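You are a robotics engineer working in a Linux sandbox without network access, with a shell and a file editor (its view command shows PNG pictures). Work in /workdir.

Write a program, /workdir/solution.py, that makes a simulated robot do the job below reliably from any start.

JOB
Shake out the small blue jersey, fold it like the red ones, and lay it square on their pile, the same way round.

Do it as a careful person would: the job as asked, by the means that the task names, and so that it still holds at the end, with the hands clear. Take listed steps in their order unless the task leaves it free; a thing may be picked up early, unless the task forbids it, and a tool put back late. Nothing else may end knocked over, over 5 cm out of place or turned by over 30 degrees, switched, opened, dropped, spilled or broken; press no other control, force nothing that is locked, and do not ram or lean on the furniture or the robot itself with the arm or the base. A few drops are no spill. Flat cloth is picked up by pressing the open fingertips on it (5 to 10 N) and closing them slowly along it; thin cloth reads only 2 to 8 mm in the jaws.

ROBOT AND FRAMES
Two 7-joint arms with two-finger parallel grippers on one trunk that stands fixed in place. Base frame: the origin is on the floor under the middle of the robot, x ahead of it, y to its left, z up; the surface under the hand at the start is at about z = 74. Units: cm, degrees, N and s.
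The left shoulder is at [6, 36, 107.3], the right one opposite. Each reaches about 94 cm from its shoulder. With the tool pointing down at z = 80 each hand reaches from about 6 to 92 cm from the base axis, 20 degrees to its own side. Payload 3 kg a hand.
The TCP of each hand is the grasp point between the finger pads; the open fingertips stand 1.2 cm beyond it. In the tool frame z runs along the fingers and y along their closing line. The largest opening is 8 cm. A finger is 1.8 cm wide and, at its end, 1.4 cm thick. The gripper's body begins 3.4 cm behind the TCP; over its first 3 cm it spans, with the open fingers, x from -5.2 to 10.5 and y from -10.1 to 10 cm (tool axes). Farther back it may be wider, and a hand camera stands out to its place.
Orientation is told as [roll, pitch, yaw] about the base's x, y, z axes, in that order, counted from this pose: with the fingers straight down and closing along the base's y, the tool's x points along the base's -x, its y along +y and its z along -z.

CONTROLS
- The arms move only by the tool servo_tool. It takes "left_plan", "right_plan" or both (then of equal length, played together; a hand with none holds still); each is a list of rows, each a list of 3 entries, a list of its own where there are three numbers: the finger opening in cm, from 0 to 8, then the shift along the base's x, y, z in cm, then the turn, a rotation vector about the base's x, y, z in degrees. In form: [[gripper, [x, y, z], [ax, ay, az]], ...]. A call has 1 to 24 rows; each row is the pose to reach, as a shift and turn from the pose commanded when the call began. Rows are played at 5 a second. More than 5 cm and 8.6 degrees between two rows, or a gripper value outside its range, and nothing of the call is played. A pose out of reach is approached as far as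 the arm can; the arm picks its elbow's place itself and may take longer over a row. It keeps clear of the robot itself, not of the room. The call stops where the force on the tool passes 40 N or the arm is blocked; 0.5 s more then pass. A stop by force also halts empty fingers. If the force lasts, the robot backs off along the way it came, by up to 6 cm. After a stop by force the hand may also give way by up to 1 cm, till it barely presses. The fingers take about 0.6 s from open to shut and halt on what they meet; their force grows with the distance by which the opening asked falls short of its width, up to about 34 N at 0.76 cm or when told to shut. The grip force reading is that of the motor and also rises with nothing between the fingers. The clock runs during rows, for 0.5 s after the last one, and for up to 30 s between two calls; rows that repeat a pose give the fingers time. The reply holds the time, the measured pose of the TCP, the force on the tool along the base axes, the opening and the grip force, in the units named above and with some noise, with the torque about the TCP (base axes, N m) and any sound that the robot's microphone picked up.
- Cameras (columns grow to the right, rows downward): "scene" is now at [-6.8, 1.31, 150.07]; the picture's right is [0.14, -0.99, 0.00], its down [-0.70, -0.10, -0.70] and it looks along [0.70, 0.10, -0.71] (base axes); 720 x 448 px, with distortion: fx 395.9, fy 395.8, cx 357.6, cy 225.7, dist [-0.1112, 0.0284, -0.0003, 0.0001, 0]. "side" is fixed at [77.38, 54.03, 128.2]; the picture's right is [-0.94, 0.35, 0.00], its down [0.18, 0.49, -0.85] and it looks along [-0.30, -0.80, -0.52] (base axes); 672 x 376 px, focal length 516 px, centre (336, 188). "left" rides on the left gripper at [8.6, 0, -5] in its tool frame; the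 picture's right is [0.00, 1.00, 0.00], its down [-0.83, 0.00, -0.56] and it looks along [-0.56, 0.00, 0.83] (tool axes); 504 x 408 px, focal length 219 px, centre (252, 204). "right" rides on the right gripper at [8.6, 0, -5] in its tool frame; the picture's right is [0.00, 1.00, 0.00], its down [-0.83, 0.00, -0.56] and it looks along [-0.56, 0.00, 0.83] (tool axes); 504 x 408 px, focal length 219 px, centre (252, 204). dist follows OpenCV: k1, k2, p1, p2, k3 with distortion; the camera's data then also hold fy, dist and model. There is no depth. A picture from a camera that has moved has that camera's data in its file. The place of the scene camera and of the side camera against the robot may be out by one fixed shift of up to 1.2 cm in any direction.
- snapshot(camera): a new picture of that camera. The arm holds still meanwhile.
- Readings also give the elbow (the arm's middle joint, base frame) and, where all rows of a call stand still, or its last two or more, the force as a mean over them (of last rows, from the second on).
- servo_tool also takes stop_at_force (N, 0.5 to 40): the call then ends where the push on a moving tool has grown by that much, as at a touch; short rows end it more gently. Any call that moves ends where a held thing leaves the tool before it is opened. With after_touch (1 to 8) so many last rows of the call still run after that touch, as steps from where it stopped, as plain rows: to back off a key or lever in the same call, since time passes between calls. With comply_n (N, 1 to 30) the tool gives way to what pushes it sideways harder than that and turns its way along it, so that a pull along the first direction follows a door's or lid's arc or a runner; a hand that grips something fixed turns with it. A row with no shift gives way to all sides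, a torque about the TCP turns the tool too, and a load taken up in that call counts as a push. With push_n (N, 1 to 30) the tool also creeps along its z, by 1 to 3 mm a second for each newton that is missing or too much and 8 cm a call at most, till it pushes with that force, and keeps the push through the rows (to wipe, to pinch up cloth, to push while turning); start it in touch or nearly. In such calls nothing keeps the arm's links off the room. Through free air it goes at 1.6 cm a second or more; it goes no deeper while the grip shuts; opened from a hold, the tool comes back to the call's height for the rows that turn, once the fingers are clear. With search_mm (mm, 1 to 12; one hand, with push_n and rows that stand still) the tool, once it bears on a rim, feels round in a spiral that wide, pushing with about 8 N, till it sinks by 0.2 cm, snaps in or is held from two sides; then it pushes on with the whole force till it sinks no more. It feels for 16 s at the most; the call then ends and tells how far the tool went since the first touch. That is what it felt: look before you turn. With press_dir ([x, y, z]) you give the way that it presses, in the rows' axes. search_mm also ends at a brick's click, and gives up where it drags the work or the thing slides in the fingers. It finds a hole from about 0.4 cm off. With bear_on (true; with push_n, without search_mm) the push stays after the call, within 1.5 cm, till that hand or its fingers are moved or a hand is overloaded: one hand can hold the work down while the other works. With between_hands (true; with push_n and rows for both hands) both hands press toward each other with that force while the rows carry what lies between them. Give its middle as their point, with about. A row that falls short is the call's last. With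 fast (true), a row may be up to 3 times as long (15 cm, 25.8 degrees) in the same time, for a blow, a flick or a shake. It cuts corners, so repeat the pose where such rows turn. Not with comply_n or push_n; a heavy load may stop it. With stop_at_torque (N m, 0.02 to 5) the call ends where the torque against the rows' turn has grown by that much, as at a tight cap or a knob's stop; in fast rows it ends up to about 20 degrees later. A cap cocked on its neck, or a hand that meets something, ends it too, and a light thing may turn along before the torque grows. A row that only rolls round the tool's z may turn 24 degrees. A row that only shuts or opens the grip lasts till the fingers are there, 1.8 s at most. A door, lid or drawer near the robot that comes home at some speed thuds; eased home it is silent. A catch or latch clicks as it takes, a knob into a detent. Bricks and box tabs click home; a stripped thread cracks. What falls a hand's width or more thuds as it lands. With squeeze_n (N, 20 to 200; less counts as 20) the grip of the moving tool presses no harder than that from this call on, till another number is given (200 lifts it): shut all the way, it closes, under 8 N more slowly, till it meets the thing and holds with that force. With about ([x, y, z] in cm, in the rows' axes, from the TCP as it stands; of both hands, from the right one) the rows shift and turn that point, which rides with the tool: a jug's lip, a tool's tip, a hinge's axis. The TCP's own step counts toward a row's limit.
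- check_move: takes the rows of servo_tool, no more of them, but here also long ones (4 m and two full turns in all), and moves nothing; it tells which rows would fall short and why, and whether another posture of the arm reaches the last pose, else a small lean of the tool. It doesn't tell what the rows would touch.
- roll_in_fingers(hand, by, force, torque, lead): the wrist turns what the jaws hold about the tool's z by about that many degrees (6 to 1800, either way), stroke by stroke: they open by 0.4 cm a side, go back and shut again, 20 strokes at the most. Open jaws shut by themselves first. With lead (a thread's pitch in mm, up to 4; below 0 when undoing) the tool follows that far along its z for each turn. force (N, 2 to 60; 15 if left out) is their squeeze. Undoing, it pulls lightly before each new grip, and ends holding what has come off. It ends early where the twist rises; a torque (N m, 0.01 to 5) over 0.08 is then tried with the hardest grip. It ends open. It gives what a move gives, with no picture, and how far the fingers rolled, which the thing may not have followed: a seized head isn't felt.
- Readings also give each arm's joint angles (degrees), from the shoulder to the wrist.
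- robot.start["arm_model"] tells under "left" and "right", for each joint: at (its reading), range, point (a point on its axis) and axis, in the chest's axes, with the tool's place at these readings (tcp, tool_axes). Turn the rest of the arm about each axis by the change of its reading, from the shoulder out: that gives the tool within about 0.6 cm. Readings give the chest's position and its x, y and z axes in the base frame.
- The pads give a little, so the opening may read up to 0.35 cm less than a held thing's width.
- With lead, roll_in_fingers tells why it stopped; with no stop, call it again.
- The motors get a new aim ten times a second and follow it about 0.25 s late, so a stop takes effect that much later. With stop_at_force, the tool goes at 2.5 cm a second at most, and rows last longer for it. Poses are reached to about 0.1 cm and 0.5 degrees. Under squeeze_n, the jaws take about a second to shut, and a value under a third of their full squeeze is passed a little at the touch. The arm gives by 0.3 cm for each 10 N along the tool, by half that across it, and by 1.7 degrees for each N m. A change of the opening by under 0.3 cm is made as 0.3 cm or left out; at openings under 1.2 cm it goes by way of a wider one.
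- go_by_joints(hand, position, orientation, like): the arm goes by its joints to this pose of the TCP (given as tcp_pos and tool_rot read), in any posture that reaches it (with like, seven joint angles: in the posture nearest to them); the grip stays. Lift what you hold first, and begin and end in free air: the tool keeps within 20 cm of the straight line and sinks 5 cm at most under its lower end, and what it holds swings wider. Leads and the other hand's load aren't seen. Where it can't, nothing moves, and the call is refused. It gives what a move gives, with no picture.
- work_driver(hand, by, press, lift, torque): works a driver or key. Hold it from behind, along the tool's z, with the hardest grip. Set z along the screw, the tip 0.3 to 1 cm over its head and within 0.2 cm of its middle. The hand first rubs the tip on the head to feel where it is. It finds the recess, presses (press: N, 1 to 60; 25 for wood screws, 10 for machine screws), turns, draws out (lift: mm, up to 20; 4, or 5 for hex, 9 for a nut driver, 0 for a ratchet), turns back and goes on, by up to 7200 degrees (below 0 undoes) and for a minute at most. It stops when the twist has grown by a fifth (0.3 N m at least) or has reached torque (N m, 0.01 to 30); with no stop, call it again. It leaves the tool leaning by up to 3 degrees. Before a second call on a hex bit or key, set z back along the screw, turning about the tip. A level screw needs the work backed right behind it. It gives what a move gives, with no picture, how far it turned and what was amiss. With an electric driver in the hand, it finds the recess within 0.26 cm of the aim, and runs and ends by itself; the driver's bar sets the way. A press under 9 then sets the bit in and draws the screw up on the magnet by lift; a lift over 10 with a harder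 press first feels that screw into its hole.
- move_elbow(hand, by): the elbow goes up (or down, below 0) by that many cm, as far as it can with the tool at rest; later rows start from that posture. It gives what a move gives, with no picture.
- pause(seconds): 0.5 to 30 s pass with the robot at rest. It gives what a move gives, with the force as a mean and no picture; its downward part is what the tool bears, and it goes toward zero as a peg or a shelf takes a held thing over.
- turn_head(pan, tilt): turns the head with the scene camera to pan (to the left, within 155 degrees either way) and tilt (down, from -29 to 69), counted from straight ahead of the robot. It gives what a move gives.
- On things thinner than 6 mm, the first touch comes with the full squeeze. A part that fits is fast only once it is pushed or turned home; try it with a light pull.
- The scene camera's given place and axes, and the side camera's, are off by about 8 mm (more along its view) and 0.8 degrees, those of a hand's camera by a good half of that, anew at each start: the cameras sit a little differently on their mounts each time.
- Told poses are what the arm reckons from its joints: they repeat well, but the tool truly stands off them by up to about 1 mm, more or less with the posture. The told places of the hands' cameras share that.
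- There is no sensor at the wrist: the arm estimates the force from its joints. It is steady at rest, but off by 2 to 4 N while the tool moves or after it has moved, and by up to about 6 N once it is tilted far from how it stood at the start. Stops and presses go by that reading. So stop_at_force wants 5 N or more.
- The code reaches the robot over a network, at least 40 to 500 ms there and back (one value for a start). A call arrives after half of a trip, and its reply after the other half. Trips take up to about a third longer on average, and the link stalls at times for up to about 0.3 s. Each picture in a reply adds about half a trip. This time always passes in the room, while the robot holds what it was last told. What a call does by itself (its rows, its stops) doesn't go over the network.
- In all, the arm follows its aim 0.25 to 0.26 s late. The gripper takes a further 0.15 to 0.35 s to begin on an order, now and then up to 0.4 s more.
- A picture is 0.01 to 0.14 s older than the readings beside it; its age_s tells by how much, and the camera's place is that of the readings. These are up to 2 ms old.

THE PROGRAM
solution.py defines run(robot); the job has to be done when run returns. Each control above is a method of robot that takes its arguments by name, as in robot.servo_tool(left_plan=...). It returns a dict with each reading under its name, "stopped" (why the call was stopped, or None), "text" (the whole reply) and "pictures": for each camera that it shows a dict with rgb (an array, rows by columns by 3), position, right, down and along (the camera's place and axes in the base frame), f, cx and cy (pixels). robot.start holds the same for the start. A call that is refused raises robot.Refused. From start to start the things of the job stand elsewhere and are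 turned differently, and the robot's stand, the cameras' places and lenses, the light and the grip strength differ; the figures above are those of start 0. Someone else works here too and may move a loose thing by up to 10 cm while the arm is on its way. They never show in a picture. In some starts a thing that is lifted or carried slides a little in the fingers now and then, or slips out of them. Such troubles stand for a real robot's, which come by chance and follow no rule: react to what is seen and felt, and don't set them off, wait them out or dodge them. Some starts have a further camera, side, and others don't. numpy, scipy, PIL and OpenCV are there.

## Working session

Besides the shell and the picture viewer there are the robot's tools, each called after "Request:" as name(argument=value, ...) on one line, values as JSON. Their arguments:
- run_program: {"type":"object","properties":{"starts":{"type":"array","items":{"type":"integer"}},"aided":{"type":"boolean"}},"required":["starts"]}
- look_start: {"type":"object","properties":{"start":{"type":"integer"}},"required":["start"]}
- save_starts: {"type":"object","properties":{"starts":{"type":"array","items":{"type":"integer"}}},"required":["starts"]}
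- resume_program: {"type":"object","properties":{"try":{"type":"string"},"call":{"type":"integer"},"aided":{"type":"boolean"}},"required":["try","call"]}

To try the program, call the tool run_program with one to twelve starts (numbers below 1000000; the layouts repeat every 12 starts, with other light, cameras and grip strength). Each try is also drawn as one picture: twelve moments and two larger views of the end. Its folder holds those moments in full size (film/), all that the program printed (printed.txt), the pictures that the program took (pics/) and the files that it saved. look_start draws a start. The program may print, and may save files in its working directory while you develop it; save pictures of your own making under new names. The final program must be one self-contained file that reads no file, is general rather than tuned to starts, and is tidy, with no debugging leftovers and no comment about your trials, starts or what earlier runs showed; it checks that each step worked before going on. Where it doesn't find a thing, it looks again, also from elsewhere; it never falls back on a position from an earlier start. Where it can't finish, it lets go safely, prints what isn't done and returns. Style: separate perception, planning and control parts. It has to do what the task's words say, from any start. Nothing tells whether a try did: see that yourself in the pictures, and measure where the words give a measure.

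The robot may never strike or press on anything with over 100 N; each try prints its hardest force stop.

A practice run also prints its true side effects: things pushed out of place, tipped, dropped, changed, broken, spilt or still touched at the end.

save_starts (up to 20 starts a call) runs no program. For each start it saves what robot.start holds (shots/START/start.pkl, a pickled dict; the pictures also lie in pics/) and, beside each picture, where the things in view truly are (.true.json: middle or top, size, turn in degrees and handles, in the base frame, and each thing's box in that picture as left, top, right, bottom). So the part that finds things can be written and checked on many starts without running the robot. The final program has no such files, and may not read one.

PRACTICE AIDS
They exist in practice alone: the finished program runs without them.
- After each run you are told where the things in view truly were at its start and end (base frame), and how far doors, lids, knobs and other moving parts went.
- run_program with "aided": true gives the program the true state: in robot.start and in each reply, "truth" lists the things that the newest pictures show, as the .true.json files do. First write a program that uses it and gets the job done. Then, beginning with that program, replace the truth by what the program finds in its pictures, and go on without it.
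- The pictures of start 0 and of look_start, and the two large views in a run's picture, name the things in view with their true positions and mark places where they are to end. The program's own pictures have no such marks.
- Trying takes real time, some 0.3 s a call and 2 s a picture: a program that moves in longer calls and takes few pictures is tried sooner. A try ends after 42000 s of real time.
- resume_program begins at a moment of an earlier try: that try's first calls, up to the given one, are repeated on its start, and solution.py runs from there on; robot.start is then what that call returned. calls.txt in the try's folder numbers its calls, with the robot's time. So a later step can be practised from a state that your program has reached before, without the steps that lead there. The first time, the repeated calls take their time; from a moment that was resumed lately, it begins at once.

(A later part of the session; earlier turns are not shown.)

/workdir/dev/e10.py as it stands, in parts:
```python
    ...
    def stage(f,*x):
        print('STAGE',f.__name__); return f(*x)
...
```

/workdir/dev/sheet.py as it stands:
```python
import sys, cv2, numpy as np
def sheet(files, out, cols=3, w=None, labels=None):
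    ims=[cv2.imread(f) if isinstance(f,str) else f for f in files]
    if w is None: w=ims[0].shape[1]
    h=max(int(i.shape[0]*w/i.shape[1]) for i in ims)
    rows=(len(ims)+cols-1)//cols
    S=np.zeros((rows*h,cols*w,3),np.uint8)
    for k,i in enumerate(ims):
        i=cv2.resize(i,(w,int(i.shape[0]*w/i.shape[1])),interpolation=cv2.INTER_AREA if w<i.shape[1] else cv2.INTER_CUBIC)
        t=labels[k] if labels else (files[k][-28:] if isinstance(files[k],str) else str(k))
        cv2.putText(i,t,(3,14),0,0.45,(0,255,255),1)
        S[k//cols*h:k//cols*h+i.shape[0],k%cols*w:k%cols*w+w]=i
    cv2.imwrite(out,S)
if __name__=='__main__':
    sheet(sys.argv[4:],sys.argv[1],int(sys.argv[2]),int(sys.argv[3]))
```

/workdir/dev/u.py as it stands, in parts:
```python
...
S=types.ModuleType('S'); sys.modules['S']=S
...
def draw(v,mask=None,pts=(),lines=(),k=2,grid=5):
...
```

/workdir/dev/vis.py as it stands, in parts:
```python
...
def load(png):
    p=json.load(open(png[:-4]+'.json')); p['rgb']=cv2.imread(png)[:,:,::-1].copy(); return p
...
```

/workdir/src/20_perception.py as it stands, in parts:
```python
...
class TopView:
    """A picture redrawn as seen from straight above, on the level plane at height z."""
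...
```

Request:
run_program(starts=[0,1,2,3,4,5,6,7,8,9,10,11], aided=true)

```text
start 0: the program ran to its end; ended at 273 s after 139 calls; force stops 0; side effects: js jersey is still touched; picture: runs/012_start0/film.png
truly, at the start (base frame, cm): small blue jersey middle [69.5, 1.0, 76.2], its own corners (two of the hem, then the upper outer ends) [[63.6, -0.8, 74.2], [62.0, 4.6, 74.2], [71.2, 4.2, 75.4], [76.9, 1.1, 75.7]], the middle of its top edge [68.2, 13.1, 74.2], 20% lying open; folded red jersey middle [67.5, -40.6, 77.8], turned -89.0 degrees; folded red jersey middle [67.0, -41.0, 75.3], turned -91.0 degrees
truly, at the end (base frame, cm): small blue jersey middle [71.0, 2.6, 75.9], its own corners (two of the hem, then the upper outer ends) [[70.0, 3.8, 74.5], [72.6, 3.8, 75.2], [76.0, -3.6, 76.1], [73.6, 3.0, 78.2]], the middle of its top edge [76.6, -2.0, 77.1], 25% lying open; folded red jersey middle [68.8, -41.7, 77.8], turned -97.0 degrees; folded red jersey middle [67.1, -41.1, 75.3], turned -92.0 degrees
truly, parts that move: hall light switch turns from 0 (shut) to 50 (open) degrees: 50 at the start, 50 to 50 on the way, 50 at the end

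start 1: the program ran to its end; ended at 169 s after 107 calls; force stops 0; side effects: js pile was pushed out of place; js jersey is still touched; picture: runs/012_start1/film.png
truly, at the start (base frame, cm): small blue jersey middle [63.2, 9.1, 76.2], its own corners (two of the hem, then the upper outer ends) [[57.1, 10.0, 74.2], [58.0, 15.6, 74.2], [66.1, 11.2, 75.4], [69.9, 5.9, 75.7]], the middle of its top edge [67.2, 20.6, 74.2], 20% lying open; folded red jersey middle [62.5, -35.6, 77.8], turned -89.0 degrees; folded red jersey middle [62.0, -36.0, 75.3], turned -91.0 degrees
truly, at the end (base frame, cm): small blue jersey middle [65.4, 8.6, 75.0], its own corners (two of the hem, then the upper outer ends) [[74.1, 10.2, 74.5], [73.8, 9.0, 75.9], [55.7, 3.1, 76.5], [52.1, 13.7, 75.1]], the middle of its top edge [46.6, 7.3, 74.2], 47% lying open; folded red jersey middle [62.1, -36.1, 75.3], turned -92.0 degrees; folded red jersey middle [65.9, -38.6, 77.8], turned -141.0 degrees
truly, parts that move: hall light switch turns from 0 (shut) to 50 (open) degrees: 50 at the start, 50 to 50 on the way, 50 at the end

start 2: the program ran to its end; ended at 111 s after 68 calls; force stops 0; side effects: none; picture: runs/012_start2/film.png
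truly, at the start (base frame, cm): small blue jersey middle [64.5, -6.6, 76.2], its own corners (two of the hem, then the upper outer ends) [[58.3, -6.2, 74.2], [58.6, -0.7, 74.2], [67.2, -4.2, 75.4], [71.5, -9.1, 75.7]], the middle of its top edge [67.4, 5.2, 74.2], 20% lying open; folded red jersey middle [67.5, -50.6, 77.8], turned -89.0 degrees; folded red jersey middle [67.0, -51.0, 75.3], turned -91.0 degrees
truly, at the end (base frame, cm): small blue jersey middle [54.7, -6.6, 75.2], its own corners (two of the hem, then the upper outer ends) [[38.6, 19.3, 74.9], [43.8, -20.4, 74.7], [52.7, -16.4, 77.1], [46.0, -2.3, 74.1]], the middle of its top edge [48.6, -17.5, 75.3], 48% lying open; folded red jersey middle [67.5, -50.6, 77.8], turned -89.0 degrees; hall light switch middle [55.0, -69.6, 110.9], turned to 50.0 degrees (shut 0.0, open 50.0); folded red jersey middle [67.0, -51.0, 75.3], turned -91.0 degrees
truly, parts that move: hall light switch turns from 0 (shut) to 50 (open) degrees: 50 at the start, 50 to 50 on the way, 50 at the end

start 3: the program ran to its end; ended at 199 s after 107 calls; force stops 0; side effects: js pile was pushed out of place; picture: runs/012_start3/film.png
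truly, at the start (base frame, cm): small blue jersey middle [68.1, -4.0, 76.2], its own corners (two of the hem, then the upper outer ends) [[62.0, -4.6, 74.2], [61.6, 1.0, 74.2], [70.5, -1.3, 75.4], [75.4, -5.5, 75.7]], the middle of its top edge [69.4, 8.1, 74.2], 20% lying open; hall light switch middle [55.0, -59.6, 110.9], turned to 50.0 degrees (shut 0.0, open 50.0); folded red jersey middle [67.5, -40.6, 77.8], turned -89.0 degrees; folded red jersey middle [67.0, -41.0, 75.3], turned -91.0 degrees
truly, at the end (base frame, cm): small blue jersey middle [65.3, 3.0, 75.0], its own corners (two of the hem, then the upper outer ends) [[73.1, 3.0, 74.6], [72.7, 4.3, 75.3], [52.3, -1.3, 74.5], [53.7, 9.6, 75.9]], the middle of its top edge [46.4, 3.2, 74.2], 45% lying open; folded red jersey middle [67.1, -41.0, 75.3], turned -92.0 degrees; folded red jersey middle [70.0, -43.4, 77.8], turned -132.0 degrees
truly, parts that move: hall light switch turns from 0 (shut) to 50 (open) degrees: 50 at the start, 50 to 50 on the way, 50 at the end

start 4: the program ran to its end; ended at 307 s after 162 calls; force stops 0; side effects: none; picture: runs/012_start4/film.png
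truly, at the start (base frame, cm): small blue jersey middle [72.6, -5.1, 76.2], its own corners (two of the hem, then the upper outer ends) [[66.5, -6.1, 74.2], [65.6, -0.6, 74.2], [74.7, -2.1, 75.4], [80.0, -5.9, 75.7]], the middle of its top edge [72.9, 7.1, 74.2], 20% lying open; folded red jersey middle [72.5, -40.6, 77.8], turned -89.0 degrees; folded red jersey middle [72.0, -41.0, 75.3], turned -91.0 degrees
truly, at the end (base frame, cm): small blue jersey middle [72.9, -41.2, 78.7], its own corners (two of the hem, then the upper outer ends) [[73.4, -41.9, 77.7], [75.0, -39.9, 77.9], [75.2, -48.8, 78.2], [76.9, -36.2, 78.4]], the middle of its top edge [80.9, -42.6, 76.6], 24% lying open; hall light switch middle [60.0, -59.6, 110.9], turned to 50.0 degrees (shut 0.0, open 50.0); folded red jersey middle [60.4, -39.6, 77.8], turned -96.0 degrees; folded red jersey middle [71.2, -41.1, 75.3], turned -93.0 degrees
truly, parts that move: hall light switch turns from 0 (shut) to 50 (open) degrees: 50 at the start, 50 to 50 on the way, 50 at the end

start 5: the program ran to its end; ended at 184 s after 107 calls; force stops 0; side effects: js jersey is still touched; picture: runs/012_start5/film.png
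truly, at the start (base frame, cm): small blue jersey middle [76.5, -13.6, 76.2], its own corners (two of the hem, then the upper outer ends) [[70.3, -13.0, 74.2], [70.9, -7.4, 74.2], [79.3, -11.3, 75.4], [83.3, -16.4, 75.7]], the middle of its top edge [79.9, -2.0, 74.2], 20% lying open
truly, at the end (base frame, cm): small blue jersey middle [65.7, -0.7, 75.1], its own corners (two of the hem, then the upper outer ends) [[74.5, -1.5, 76.3], [73.3, -0.4, 75.4], [54.5, -7.9, 75.2], [53.5, 6.4, 75.9]], the middle of its top edge [47.2, -0.9, 74.2], 45% lying open; folded red jersey middle [72.5, -50.6, 77.8], turned -89.0 degrees; folded red jersey middle [72.0, -51.0, 75.3], turned -91.0 degrees
truly, parts that move: hall light switch turns from 0 (shut) to 50 (open) degrees: 50 at the start, 50 to 50 on the way, 50 at the end

start 6: the program ran to its end; ended at 162 s after 104 calls; force stops 0; side effects: js jersey is still touched; picture: runs/012_start6/film.png
truly, at the start (base frame, cm): small blue jersey middle [71.1, 1.9, 76.2], its own corners (two of the hem, then the upper outer ends) [[65.3, 3.9, 74.2], [67.2, 9.2, 74.2], [74.4, 3.5, 75.4], [77.1, -2.5, 75.7]], the middle of its top edge [77.2, 12.4, 74.2], 20% lying open; folded red jersey middle [67.5, -35.6, 77.8], turned -89.0 degrees; folded red jersey middle [67.0, -36.0, 75.3], turned -91.0 degrees; hall light switch middle [55.0, -54.6, 110.9], turned to 50.0 degrees (shut 0.0, open 50.0)
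truly, at the end (base frame, cm): small blue jersey middle [72.2, 9.5, 75.7], its own corners (two of the hem, then the upper outer ends) [[70.5, 7.6, 74.5], [69.6, 12.3, 75.3], [76.5, 5.3, 74.8], [78.5, 14.3, 75.4]], the middle of its top edge [82.2, 7.9, 77.1], 25% lying open; folded red jersey middle [67.9, -35.9, 77.8], turned -90.0 degrees; folded red jersey middle [67.1, -36.1, 75.3], turned -92.0 degrees
truly, parts that move: hall light switch turns from 0 (shut) to 50 (open) degrees: 50 at the start, 50 to 50 on the way, 50 at the end

start 7: the program ran to its end; ended at 172 s after 107 calls; force stops 0; side effects: js jersey is still touched; picture: runs/012_start7/film.png
truly, at the start (base frame, cm): small blue jersey middle [69.5, 3.6, 76.2], its own corners (two of the hem, then the upper outer ends) [[63.7, 5.8, 74.2], [65.7, 11.1, 74.2], [72.8, 5.1, 75.4], [75.4, -0.9, 75.7]], the middle of its top edge [75.9, 14.0, 74.2], 20% lying open; hall light switch middle [55.0, -59.6, 110.9], turned to 50.0 degrees (shut 0.0, open 50.0); folded red jersey middle [67.5, -40.6, 77.8], turned -89.0 degrees; folded red jersey middle [67.0, -41.0, 75.3], turned -91.0 degrees
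truly, at the end (base frame, cm): small blue jersey middle [64.1, 3.8, 75.0], its own corners (two of the hem, then the upper outer ends) [[74.1, 3.6, 75.1], [72.4, 2.8, 76.1], [51.9, 0.1, 74.5], [52.5, 9.2, 76.6]], the middle of its top edge [45.1, 3.5, 74.2], 46% lying open; folded red jersey middle [67.0, -41.0, 75.3], turned -91.0 degrees; folded red jersey middle [70.5, -42.8, 77.8], turned -129.0 degrees
truly, parts that move: hall light switch turns from 0 (shut) to 50 (open) degrees: 50 at the start, 50 to 50 on the way, 50 at the end

start 8: the program ran to its end; ended at 255 s after 146 calls; force stops 0; side effects: none; picture: runs/012_start8/film.png
truly, at the start (base frame, cm): small blue jersey middle [70.9, -9.1, 76.2], its own corners (two of the hem, then the upper outer ends) [[64.7, -9.5, 74.2], [64.4, -3.9, 74.2], [73.3, -6.4, 75.4], [78.1, -10.8, 75.7]], the middle of its top edge [72.4, 2.9, 74.2], 20% lying open; folded red jersey middle [67.5, -50.6, 77.8], turned -89.0 degrees
truly, at the end (base frame, cm): small blue jersey middle [67.1, -51.4, 80.0], its own corners (two of the hem, then the upper outer ends) [[72.7, -53.4, 79.5], [69.4, -51.2, 80.9], [72.1, -58.9, 79.7], [71.4, -46.1, 80.5]], the middle of its top edge [76.2, -50.3, 77.5], 25% lying open; folded red jersey middle [62.8, -51.3, 77.8], turned -87.0 degrees; hall light switch middle [55.0, -69.6, 110.9], turned to 50.0 degrees (shut 0.0, open 50.0); folded red jersey middle [68.1, -51.3, 75.3], turned -90.0 degrees
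truly, parts that move: hall light switch turns from 0 (shut) to 50 (open) degrees: 50 at the start, 50 to 50 on the way, 50 at the end

start 9: the program ran to its end; ended at 209 s after 121 calls; force stops 1, the hardest at 55 N; side effects: js pile was pushed out of place; js pile is still touched; picture: runs/012_start9/film.png
truly, at the start (base frame, cm): small blue jersey middle [66.6, 2.5, 76.2], its own corners (two of the hem, then the upper outer ends) [[60.9, 4.8, 74.2], [63.0, 9.9, 74.2], [70.0, 3.9, 75.4], [72.5, -2.2, 75.7]], the middle of its top edge [73.2, 12.7, 74.2], 20% lying open; folded red jersey middle [62.5, -35.6, 77.8], turned -89.0 degrees; folded red jersey middle [62.0, -36.0, 75.3], turned -91.0 degrees
truly, at the end (base frame, cm): small blue jersey middle [68.4, 11.8, 75.5], its own corners (two of the hem, then the upper outer ends) [[67.6, 10.0, 74.8], [71.5, 12.1, 75.6], [67.1, 6.6, 75.7], [74.3, 13.4, 76.0]], the middle of its top edge [76.3, 5.6, 74.7], 25% lying open; folded red jersey middle [48.5, 2.9, 77.8], turned -122.0 degrees; folded red jersey middle [48.2, 2.6, 75.3], turned -123.0 degrees
truly, parts that move: hall light switch turns from 0 (shut) to 50 (open) degrees: 50 at the start, 50 to 50 on the way, 50 at the end

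start 10: the program ran to its end; ended at 192 s after 104 calls; force stops 0; side effects: js jersey is still touched; picture: runs/012_start10/film.png
truly, at the start (base frame, cm): small blue jersey middle [65.7, 4.0, 76.2], its own corners (two of the hem, then the upper outer ends) [[59.7, 5.2, 74.2], [60.9, 10.7, 74.2], [68.8, 5.9, 75.4], [72.3, 0.4, 75.7]], the middle of its top edge [70.5, 15.2, 74.2], 19% lying open; folded red jersey middle [67.5, -40.6, 77.8], turned -89.0 degrees; folded red jersey middle [67.0, -41.0, 75.3], turned -91.0 degrees
truly, at the end (base frame, cm): small blue jersey middle [65.7, 3.6, 75.0], its own corners (two of the hem, then the upper outer ends) [[73.6, 0.9, 75.3], [70.9, 6.6, 76.0], [53.8, -2.9, 75.2], [53.9, 10.7, 75.8]], the middle of its top edge [47.9, 3.0, 74.3], 46% lying open; folded red jersey middle [67.5, -40.6, 77.8], turned -89.0 degrees; folded red jersey middle [67.0, -41.0, 75.3], turned -91.0 degrees
truly, parts that move: hall light switch turns from 0 (shut) to 50 (open) degrees: 50 at the start, 50 to 50 on the way, 50 at the end

start 11: the program ran to its end; ended at 125 s after 68 calls; force stops 0; side effects: none; picture: runs/012_start11/film.png
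truly, at the start (base frame, cm): small blue jersey middle [76.1, -5.9, 76.2], its own corners (two of the hem, then the upper outer ends) [[69.9, -5.4, 74.2], [70.5, 0.2, 74.2], [78.9, -3.6, 75.4], [83.0, -8.7, 75.7]], the middle of its top edge [79.5, 5.7, 74.2], 19% lying open
truly, at the end (base frame, cm): small blue jersey middle [58.7, -0.6, 74.7], its own corners (two of the hem, then the upper outer ends) [[41.8, 21.6, 75.3], [42.4, -18.1, 74.7], [51.6, -17.1, 74.9], [52.5, 13.3, 74.1]], the middle of its top edge [47.1, -1.9, 74.2], 76% lying open
truly, parts that move: hall light switch turns from 0 (shut) to 50 (open) degrees: 50 at the start, 50 to 50 on the way, 50 at the end
```

```bash
cd /workdir; du -sh runs/012_*; mkdir -p keep/012; for s in 0 1 2 3 4 5 6 7 8 9 10 11; do mkdir -p keep/012/$s; cp runs/012_start$s/pics/* runs/012_start$s/log.txt keep/012/$s/ 2>/dev/null; done; df -h /workdir | tail -1; for s in 0 1 2 3 4 5 6 7 8 9 10 11; do echo "== $s"; grep -v "^  \|^Traceback\|^$" runs/012_start$s/log.txt | grep -v "^STAGE\|^survey\|^first\|^strip" | sed 's/array//g; s/np.float64//g; s/\([0-9]\.[0-9]\)[0-9]*/\1/g; s/End([^)]*)[^)]*))//g' | cut -c1-190; tail -n 400 runs/012_start$s/log.txt | grep "^  #.* r=" | tail -1 | cut -c1-30; done
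```

```text
23M	runs/012_start0
21M	runs/012_start1
19M	runs/012_start10
15M	runs/012_start11
15M	runs/012_start2
20M	runs/012_start3
23M	runs/012_start4
19M	runs/012_start5
18M	runs/012_start6
19M	runs/012_start7
22M	runs/012_start8
19M	runs/012_start9
/dev/vda        252G  2.3G   79G   3% /
== 0
(90, 'along', (26, 1), 'v', 'A', 'a')
trail 54 9.2 
trail 40 18.1 
trail 54 9.6 
trail 40 17.7 
trail 54 26.2 
hem {'left': ([63.4, 12.9]), 'right': ([ 62.4, -11.2])} 24.1
flat Body(collar=([46.4,  3.2]), down=([1., 0.]), length=(33.7)) [-3.   1.1] {'left': , 'right': } print 0.0 area 1075.9
fold left 4.0 13.4 8.9
fold left 10.7 10.1 8.9
fold left 12.5 9.1 8.9
fold right 4.0 12.2 8.7
fold right 9.2 9.6 8.7
fold right 10.6 8.9 8.7
<run_path>.Setback: the left hand holds no cloth
  #138 t=272.5 r=6506 n=17 L [
== 1
(45, 'across', (26, 1), 'd', 'B', 'b')
trail 54 20.6 
hem {'left': ([58.2, 15. ]), 'right': ([59.8, -9.5])} 24.6
flat Body(collar=([46.4,  7.9]), down=([1., 0.]), length=(35.0)) [ 0.7 -0.8] {'left': , 'right': } print 0.0 area 1071.8
fold left 4.0 10.8 9.0
fold left 6.7 9.5 9.0
fold left 7.5 9.1 9.0
fold right 4.0 11.7 8.9
fold right 8.1 9.7 8.9
fold right 9.3 9.2 8.9
<run_path>.Setback: the left hand holds no cloth
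  #106 t=169.2 r=4397 n=17 L [
== 2
(90, 'along', (24, 4), 'u', 'C', 'c')
trail 54 13.1 
hem {'left': ([59.3,  7.8]), 'right': ([ 56.4, -15.8])} 23.8
SETBACK the left hand holds no cloth
SETBACK the blue jersey is not to be seen whole
SETBACK the blue jersey is not to be seen whole
AttributeError: 'NoneType' object has no attribute 'at'
  #67 t=110.8 r=2591 n=6 L [ 5
== 3
(45, 'along', (26, 1), 'v', 'B', 'a')
trail 54 16.4 
hem {'left': ([59.1, 10.6]), 'right': ([ 58.4, -13.7])} 24.2
flat Body(collar=([46.6,  2.9]), down=([1., 0.]), length=(34.5)) [0.  0.2] {'left': , 'right': } print 0.0 area 1022.3
fold left 4.0 14.7 8.9
fold left 12.6 9.9 8.9
fold left 14 9.1 8.9
fold right 4.0 12.7 8.8
fold right 9.9 9.8 8.8
fold right 11.4 9.1 8.8
<run_path>.Setback: the left hand holds no cloth
  #106 t=198.4 r=5107 n=17 L [
== 4
(90, 'across', (24, 4), 'd', 'A', 'b')
trail 54 11.1 
trail 40 18.3 
trail 54 13.9 
hem {'left': ([59. , 24.4]), 'right': ([53.8,  1.3])} 23.6
flat Body(collar=([48. ,  3.9]), down=([ 1., -0.]), length=(31.8)) [-2.7  0.3] {'left': , 'right': } print 0.0 area 930.9
fold left 4.0 10.6 8.9
fold left 6.6 9.3 8.9
fold left 7.2 8.9 8.9
fold right 4.0 11.3 8.9
fold right 7.7 9.4 8.9
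fold right 8.5 9.0 8.9
packet Box(centre=([74.4,  2.9]), size=([16.6, 22.6]), yaw=-0.8) fill 0.8 print 83.6
dock [53.3  3.2] Box(centre=([53.6,  3.7]), size=([17.7, 17.3]), yaw=-1.5) 3.8
packet Box(centre=([74.4,  3. ]), size=([16.7, 22.6]), yaw=-0.8) fill 0.8 print 82.0
packet Box(centre=([54.4,  3.8]), size=([14.3, 19.8]), yaw=-4.9) fill 0.9 print 68.0
packet Box(centre=([ 72.9, -41.3]), size=([14.5, 19.7]), yaw=-6.5) fill 0.9 print 64.5
home Box(centre=([ 72.4, -40.7]), size=([17.6, 17.4]), yaw=0.0)
  #162 t=306.5 r=6575 n=6 L [ 
== 5
(90, 'along', (26, 1), 'u', 'B', 'c')
trail 54 18.6 
hem {'left': ([57.5,  6.7]), 'right': ([ 58. , -17.4])} 24.0
flat Body(collar=([47. , -0.8]), down=([ 1., -0.]), length=(31.7)) [-2.4 -0. ] {'left': , 'right': } print 0.0 area 984.0
fold left 4.0 13.5 8.9
fold left 10.9 10.0 8.9
fold left 12.5 8.8 8.9
fold right 4.0 15.6 9.0
fold right 13.7 9.8 9.0
fold right 14 9.6 9.0
<run_path>.Setback: the left hand holds no cloth
  #106 t=184.0 r=4457 n=15 L [
== 6
(45, 'along', (24, 4), 'v', 'C', 'b')
trail 54 13.4 
hem {'left': ([60.5, 14.6]), 'right': ([ 59., -10.])} 24.7
flat Body(collar=([46.3,  8.4]), down=([ 1., -0.]), length=(35.3)) [-1.1 -0.4] {'left': , 'right': } print 0.0 area 1081.3
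fold left 4.0 12.3 9.0
fold left 8.9 9.3 9.0
fold right 4.0 14.9 8.6
fold right 13.4 9.6 8.6
fold right 14 9.2 8.6
<run_path>.Setback: the right hand cannot reach [86.  3. 78.]
  #103 t=161.9 r=4381 n=18 L [
== 7
(90, 'across', (26, 1), 'v', 'C', 'a')
trail 54 18.4 
hem {'left': ([58.2, 11. ]), 'right': ([ 60. , -13.7])} 24.7
flat Body(collar=([46.2,  3.6]), down=([1., 0.]), length=(34.7)) [-0.4 -1. ] {'left': , 'right': } print 0.0 area 1130.4
fold left 4.0 10.8 9.0
fold left 6.7 9.7 9.0
fold left 7.7 9.3 9.0
fold right 4.0 11.9 8.7
fold right 8.8 9.1 8.7
fold right 9.5 8.9 8.7
<run_path>.Setback: the left hand holds no cloth
  #106 t=171.3 r=5352 n=18 L [
== 8
(90, 'along', (26, 1), 'd', 'A', 'c')
trail 54 12.8 
hem {'left': ([60.8,  7. ]), 'right': ([ 58.9, -17.7])} 24.7
flat Body(collar=([46.8, -1.2]), down=([1., 0.]), length=(33.7)) [0.8 0. ] {'left': , 'right': } print 0.0 area 1103.8
fold left 4.0 14.5 8.9
fold left 12.4 10.0 8.9
fold left 13.9 8.6 8.9
fold right 4.0 12.4 9.3
fold right 8.6 10.2 9.3
fold right 9.9 9.6 9.3
packet Box(centre=([75.5, -1.4]), size=([18.4, 22.2]), yaw=3.1) fill 0.8 print 87.4
dock [53.5 -2.6] Box(centre=([54.1, -1.8]), size=([17.9, 17.4]), yaw=0.8) 5.0
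packet Box(centre=([75.5, -1.3]), size=([18.5, 22.3]), yaw=3.0) fill 0.8 print 88.7
packet Box(centre=([54.4, -1.8]), size=([16. , 21.5]), yaw=-2.4) fill 0.9 print 81.7
packet Box(centre=([ 68.5, -51.4]), size=([16. , 21.4]), yaw=-2.4) fill 0.9 print 82.2
home Box(centre=([ 67.7, -50.8]), size=([17.7, 17.5]), yaw=0.8)
  #146 t=255.0 r=5738 n=6 L [ 
== 9
(45, 'across', (24, 4), 'u', 'A', 'a')
trail 54 14.7 
hem {'left': ([59.5, 14.6]), 'right': ([ 59.7, -10.1])} 24.7
flat Body(collar=([46.8,  7.5]), down=([1., 0.]), length=(34.8)) [-0.1 -1. ] {'left': , 'right': } print 0.0 area 1047.4
fold left 4.0 10.1 8.9
fold left 5.7 9.5 8.9
fold left 6.6 9.0 8.9
fold right 4.0 11.8 8.8
fold right 8.4 8.8 8.8
packet Box(centre=([73.4,  8.5]), size=([17. , 21.9]), yaw=2.3) fill 0.8 print 90.8
<run_path>.Setback: stopped in row 4 (right hand): the force on the tool passed its limit at 55 N (the readings are from after the stop); the commanded pose is now the measured one
  #121 t=208.6 r=4941 n=9 R [4
== 10
(90, 'along', (24, 4), 'd', 'B', 'a')
trail 54 17.2 
hem {'left': ([60.5, 12.4]), 'right': ([ 58.6, -12.2])} 24.7
flat Body(collar=([47.2,  3.4]), down=([1., 0.]), length=(32.2)) [-1.7  3.2] {'left': , 'right': } print 0.0 area 1024.9
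fold left 4.0 14.8 9.0
fold left 12.6 10.4 9.0
fold left 14 9.6 9.0
fold right 4.0 15.9 8.4
fold right 14 9.5 8.4
<run_path>.Setback: the left hand holds no cloth
  #103 t=191.3 r=4480 n=16 L [
== 11
(45, 'along', (26, 1), 'u', 'C', 'b')
trail 54 18.3 
hem {'left': ([60.9,  6.8]), 'right': ([ 59. , -17.4])} 24.2
flat Body(collar=([46.8, -1.1]), down=([1., 0.]), length=(34.8)) [-0.9  1.5] {'left': , 'right': None} print 0.0 area 1036.3
SETBACK a sleeve is hidden
SETBACK the blue jersey is not to be seen whole
SETBACK the blue jersey is not to be seen whole
<run_path>.Setback: the blue jersey is not to be seen whole
  #67 t=124.4 r=3000 n=2 L [ 5
```

```bash
cd /workdir; ls keep/012/8 | grep png | tr '\n' ' '; cat > dev/stage.py <<'EOF'
# usage: stage.py RUN STAGE IDX CAMS x y rx ry [z] [starts]  -> view/a.png: IDX-th snapshot (of CAMS) within the last STAGE of each start
exec(open('/workdir/dev/u.py').read())
import re
def snaps(d,stage,cams,occ=-1):
    blocks=[];cur=None
    for l in open(d+'/log.txt'):
        if l.startswith('STAGE'):
            cur=[] if l.split()[1]==stage else None
            if cur is not None: blocks.append(cur)
        m=re.match(r'  #(\d+) snap (\w+)',l)
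        if m and cur is not None and m[2] in cams: cur.append((int(m[1]),m[2]))
    return blocks[occ] if blocks else []
def picfile(d,n,cam):
    k=0
    for l in open(d+'/log.txt'):
        m=re.match(r'  #(\d+) snap (\w+)',l)
        if m:
            k+=1
            if int(m[1])==n: break
    for f in (f'{d}/{n:03d}_{cam}.png',f'{d}/pics/{n:03d}_{cam}.png'):
        if os.path.exists(f): return f
def middle(d):
    for l in open(d+'/log.txt'):
        if l.startswith('survey'): return float(l.split()[-2])
    return 0
def grid(ims,cols,out='/workdir/view/a.png'):
    h=max(i.shape[0] for i in ims); w=max(i.shape[1] for i in ims); rows=-(-len(ims)//cols)
    o=np.zeros((rows*h,cols*w,3),np.uint8)
    for n,i in enumerate(ims): o[n//cols*h:n//cols*h+i.shape[0],n%cols*w:n%cols*w+i.shape[1]]=i
    cv2.imwrite(out,o)
def top(d,stage,idx,x,rx,ry,z=74.5,k=1.5,cams=('left','right'),occ=-1,y=None,gain=1.5):
    s=snaps(d,stage,cams,occ)
    if len(s)<=(idx if idx>=0 else -idx-1): return None
    p=load(picfile(d,*s[idx])); v=S.TopView(p,z,(x,middle(d) if y is None else y),(rx,ry)); v.rgb*=gain
    im=draw(v,k=k); cv2.putText(im,d.split('/')[-1].split('start')[-1]+f' #{s[idx][0]}',(25,14),0,0.5,(0,255,255),1); return im
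def raw(d,stage,idx,cams=('side','scene'),crop=None,k=1,occ=-1):
    s=snaps(d,stage,cams,occ)
    if len(s)<=(idx if idx>=0 else -idx-1): return None
    im=cv2.imread(picfile(d,*s[idx]))
    if crop: im=im[crop[0]:crop[1],crop[2]:crop[3]]
    im=cv2.resize(np.clip(im*1.3,0,255).astype(np.uint8),None,fx=k,fy=k,interpolation=cv2.INTER_CUBIC); cv2.putText(im,d.split('/')[-1].split('start')[-1]+f' #{s[idx][0]}',(5,14),0,0.5,(0,255,255),1); return im
def some(x): return [i for i in x if i is not None]
EOF
python3 - <<'EOF'
exec(open('/workdir/dev/stage.py').read())
D=[f'/workdir/keep/012/{i}' for i in range(12)]
grid(some(top(d,'lay_flat',0,50,20,36,k=1.1) for d in D),4,'/workdir/view/a.png')
grid(some(top(d,'fold_sleeves',0,58,28,36,k=1.1) for d in D),4,'/workdir/view/b.png')
EOF
```

```text
000_left.png 000_right.png 000_scene.png 000_side.png 003_scene.png 004_scene.png 006_right.png 008_right.png 011_right.png 013_right.png 015_right.png 025_side.png 027_left.png 035_side.png 037_side.png 040_side.png 043_right.png 054_side.png 058_right.png 059_scene.png 068_side.png 071_side.png 072_scene.png 074_side.png 075_scene.png 077_side.png 078_scene.png 080_side.png 085_side.png 086_scene.png 088_side.png 089_scene.png 091_side.png 092_scene.png 094_side.png 098_right.png 107_side.png 117_side.png 120_right.png 129_side.png 132_right.png 133_side.png 136_right.png 142_right.png 152_right.png 154_right.png 162_side.png 165_right.png 166_side.png 173_right.png Traceback (most recent call last):
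  File "<stdin>", line 3, in <module>
  File "<string>", line 42, in some
  File "<stdin>", line 3, in <genexpr>
  File "<string>", line 34, in top
  File "/workdir/dev/vis.py", line 3, in load
    p=json.load(open(png[:-4]+'.json')); p['rgb']=cv2.imread(png)[:,:,::-1].copy(); return p
                     ~~~^^^^^
TypeError: 'NoneType' object is not subscriptable
```

View /workdir/view/a.png

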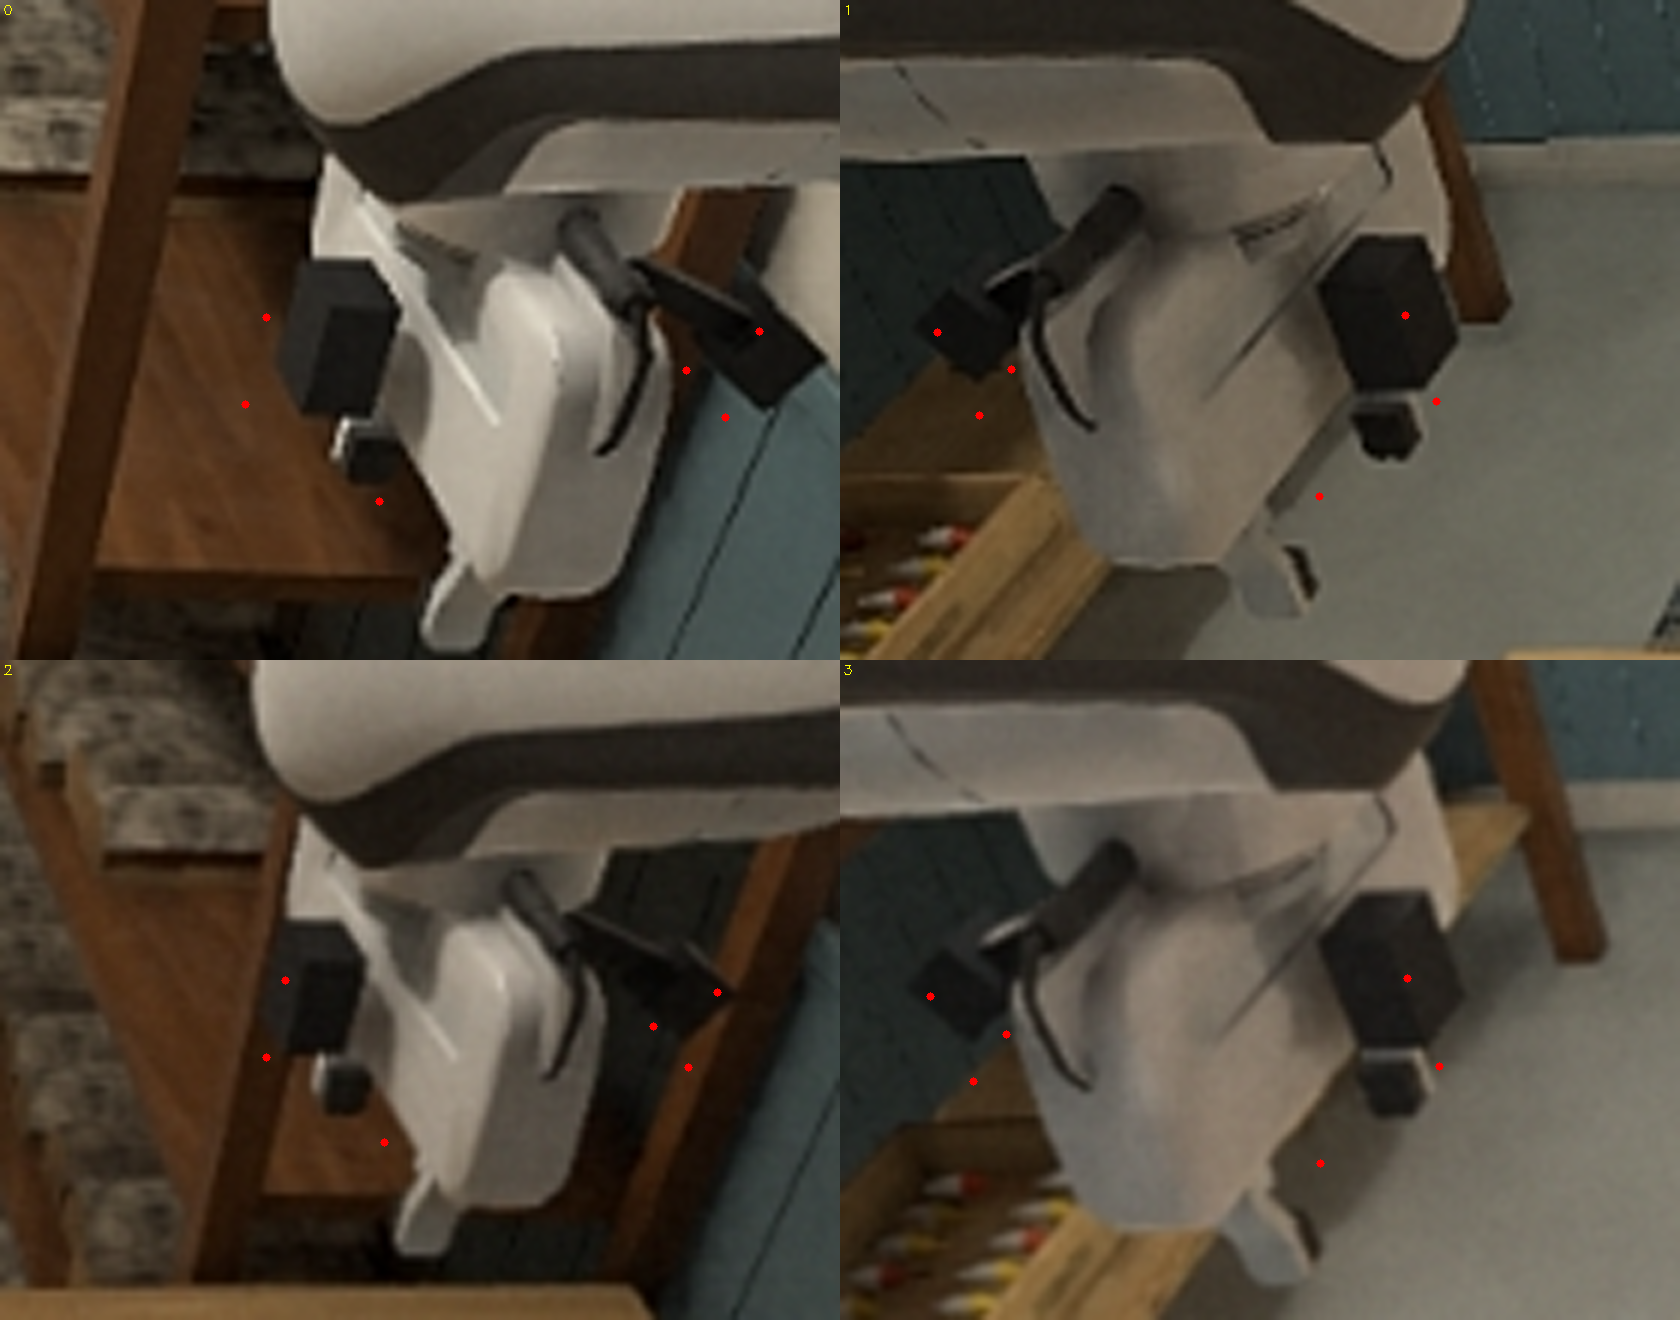

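View /workdir/view/b.png

```text
The path /workdir/view/b.png does not exist. Please provide a valid path.
```

```bash
cd /workdir; python3 - <<'EOF'
s=open('dev/stage.py').read()
i=s.index("    for f in (f'{d}/{n:03d}"); j=s.index("def middle")
s=s[:i]+"""    fs=[f for f in sorted(glob.glob(d+'/[0-9]*.png')+glob.glob(d+'/pics/[0-9]*.png')) if '/000_' not in f]
    assert fs[k-1].endswith(cam+'.png'),(d,n,fs[k-1]); return fs[k-1]
"""+s[j:]
open('dev/stage.py','w').write(s)
EOF
python3 - <<'EOF'
exec(open('/workdir/dev/stage.py').read())
D=[f'/workdir/keep/012/{i}' for i in range(12)]
grid(some(top(d,'lay_flat',0,50,20,36,k=1.1) for d in D),4,'/workdir/view/a.png')
grid(some(top(d,'fold_sleeves',0,58,28,36,k=1.1) for d in D),4,'/workdir/view/b.png')
EOF
```

```text
(no output)
```

View /workdir/view/a.png

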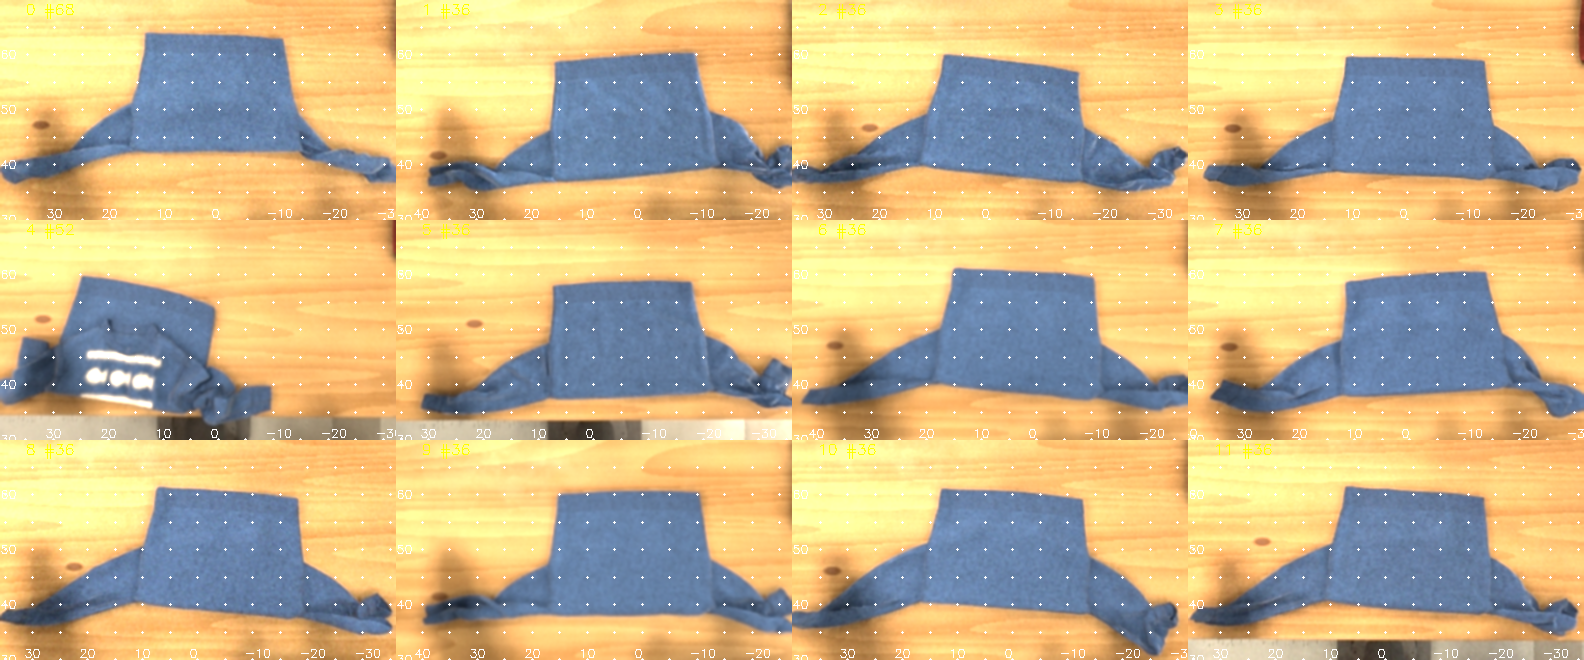

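View /workdir/view/b.png

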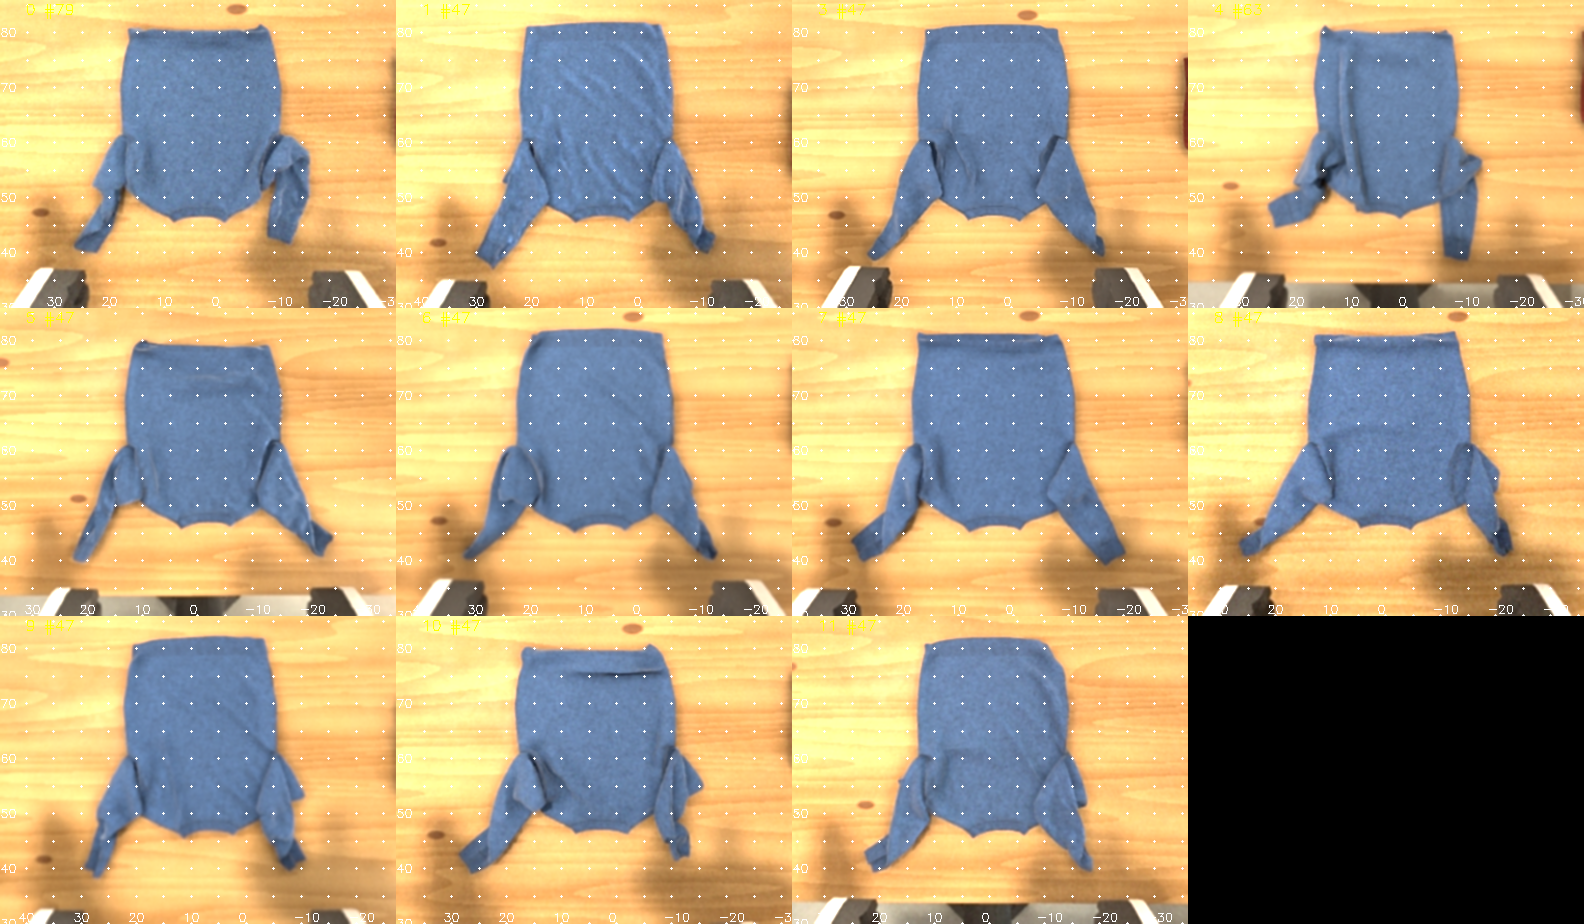

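```bash
cd /workdir; python3 - <<'EOF'
exec(open('/workdir/dev/stage.py').read())
D=[f'/workdir/keep/012/{i}' for i in range(12)]
grid(some(top(d,'fold_hem_corners',0,63,22,17,z=75,k=1.85,gain=1.7) for d in D),5,'/workdir/view/a.png')
grid(some(top(d,'fold_in_half',0,63,22,17,z=75,k=1.85,gain=1.7) for d in D),5,'/workdir/view/b.png')
EOF
```

```text
(no output)
```

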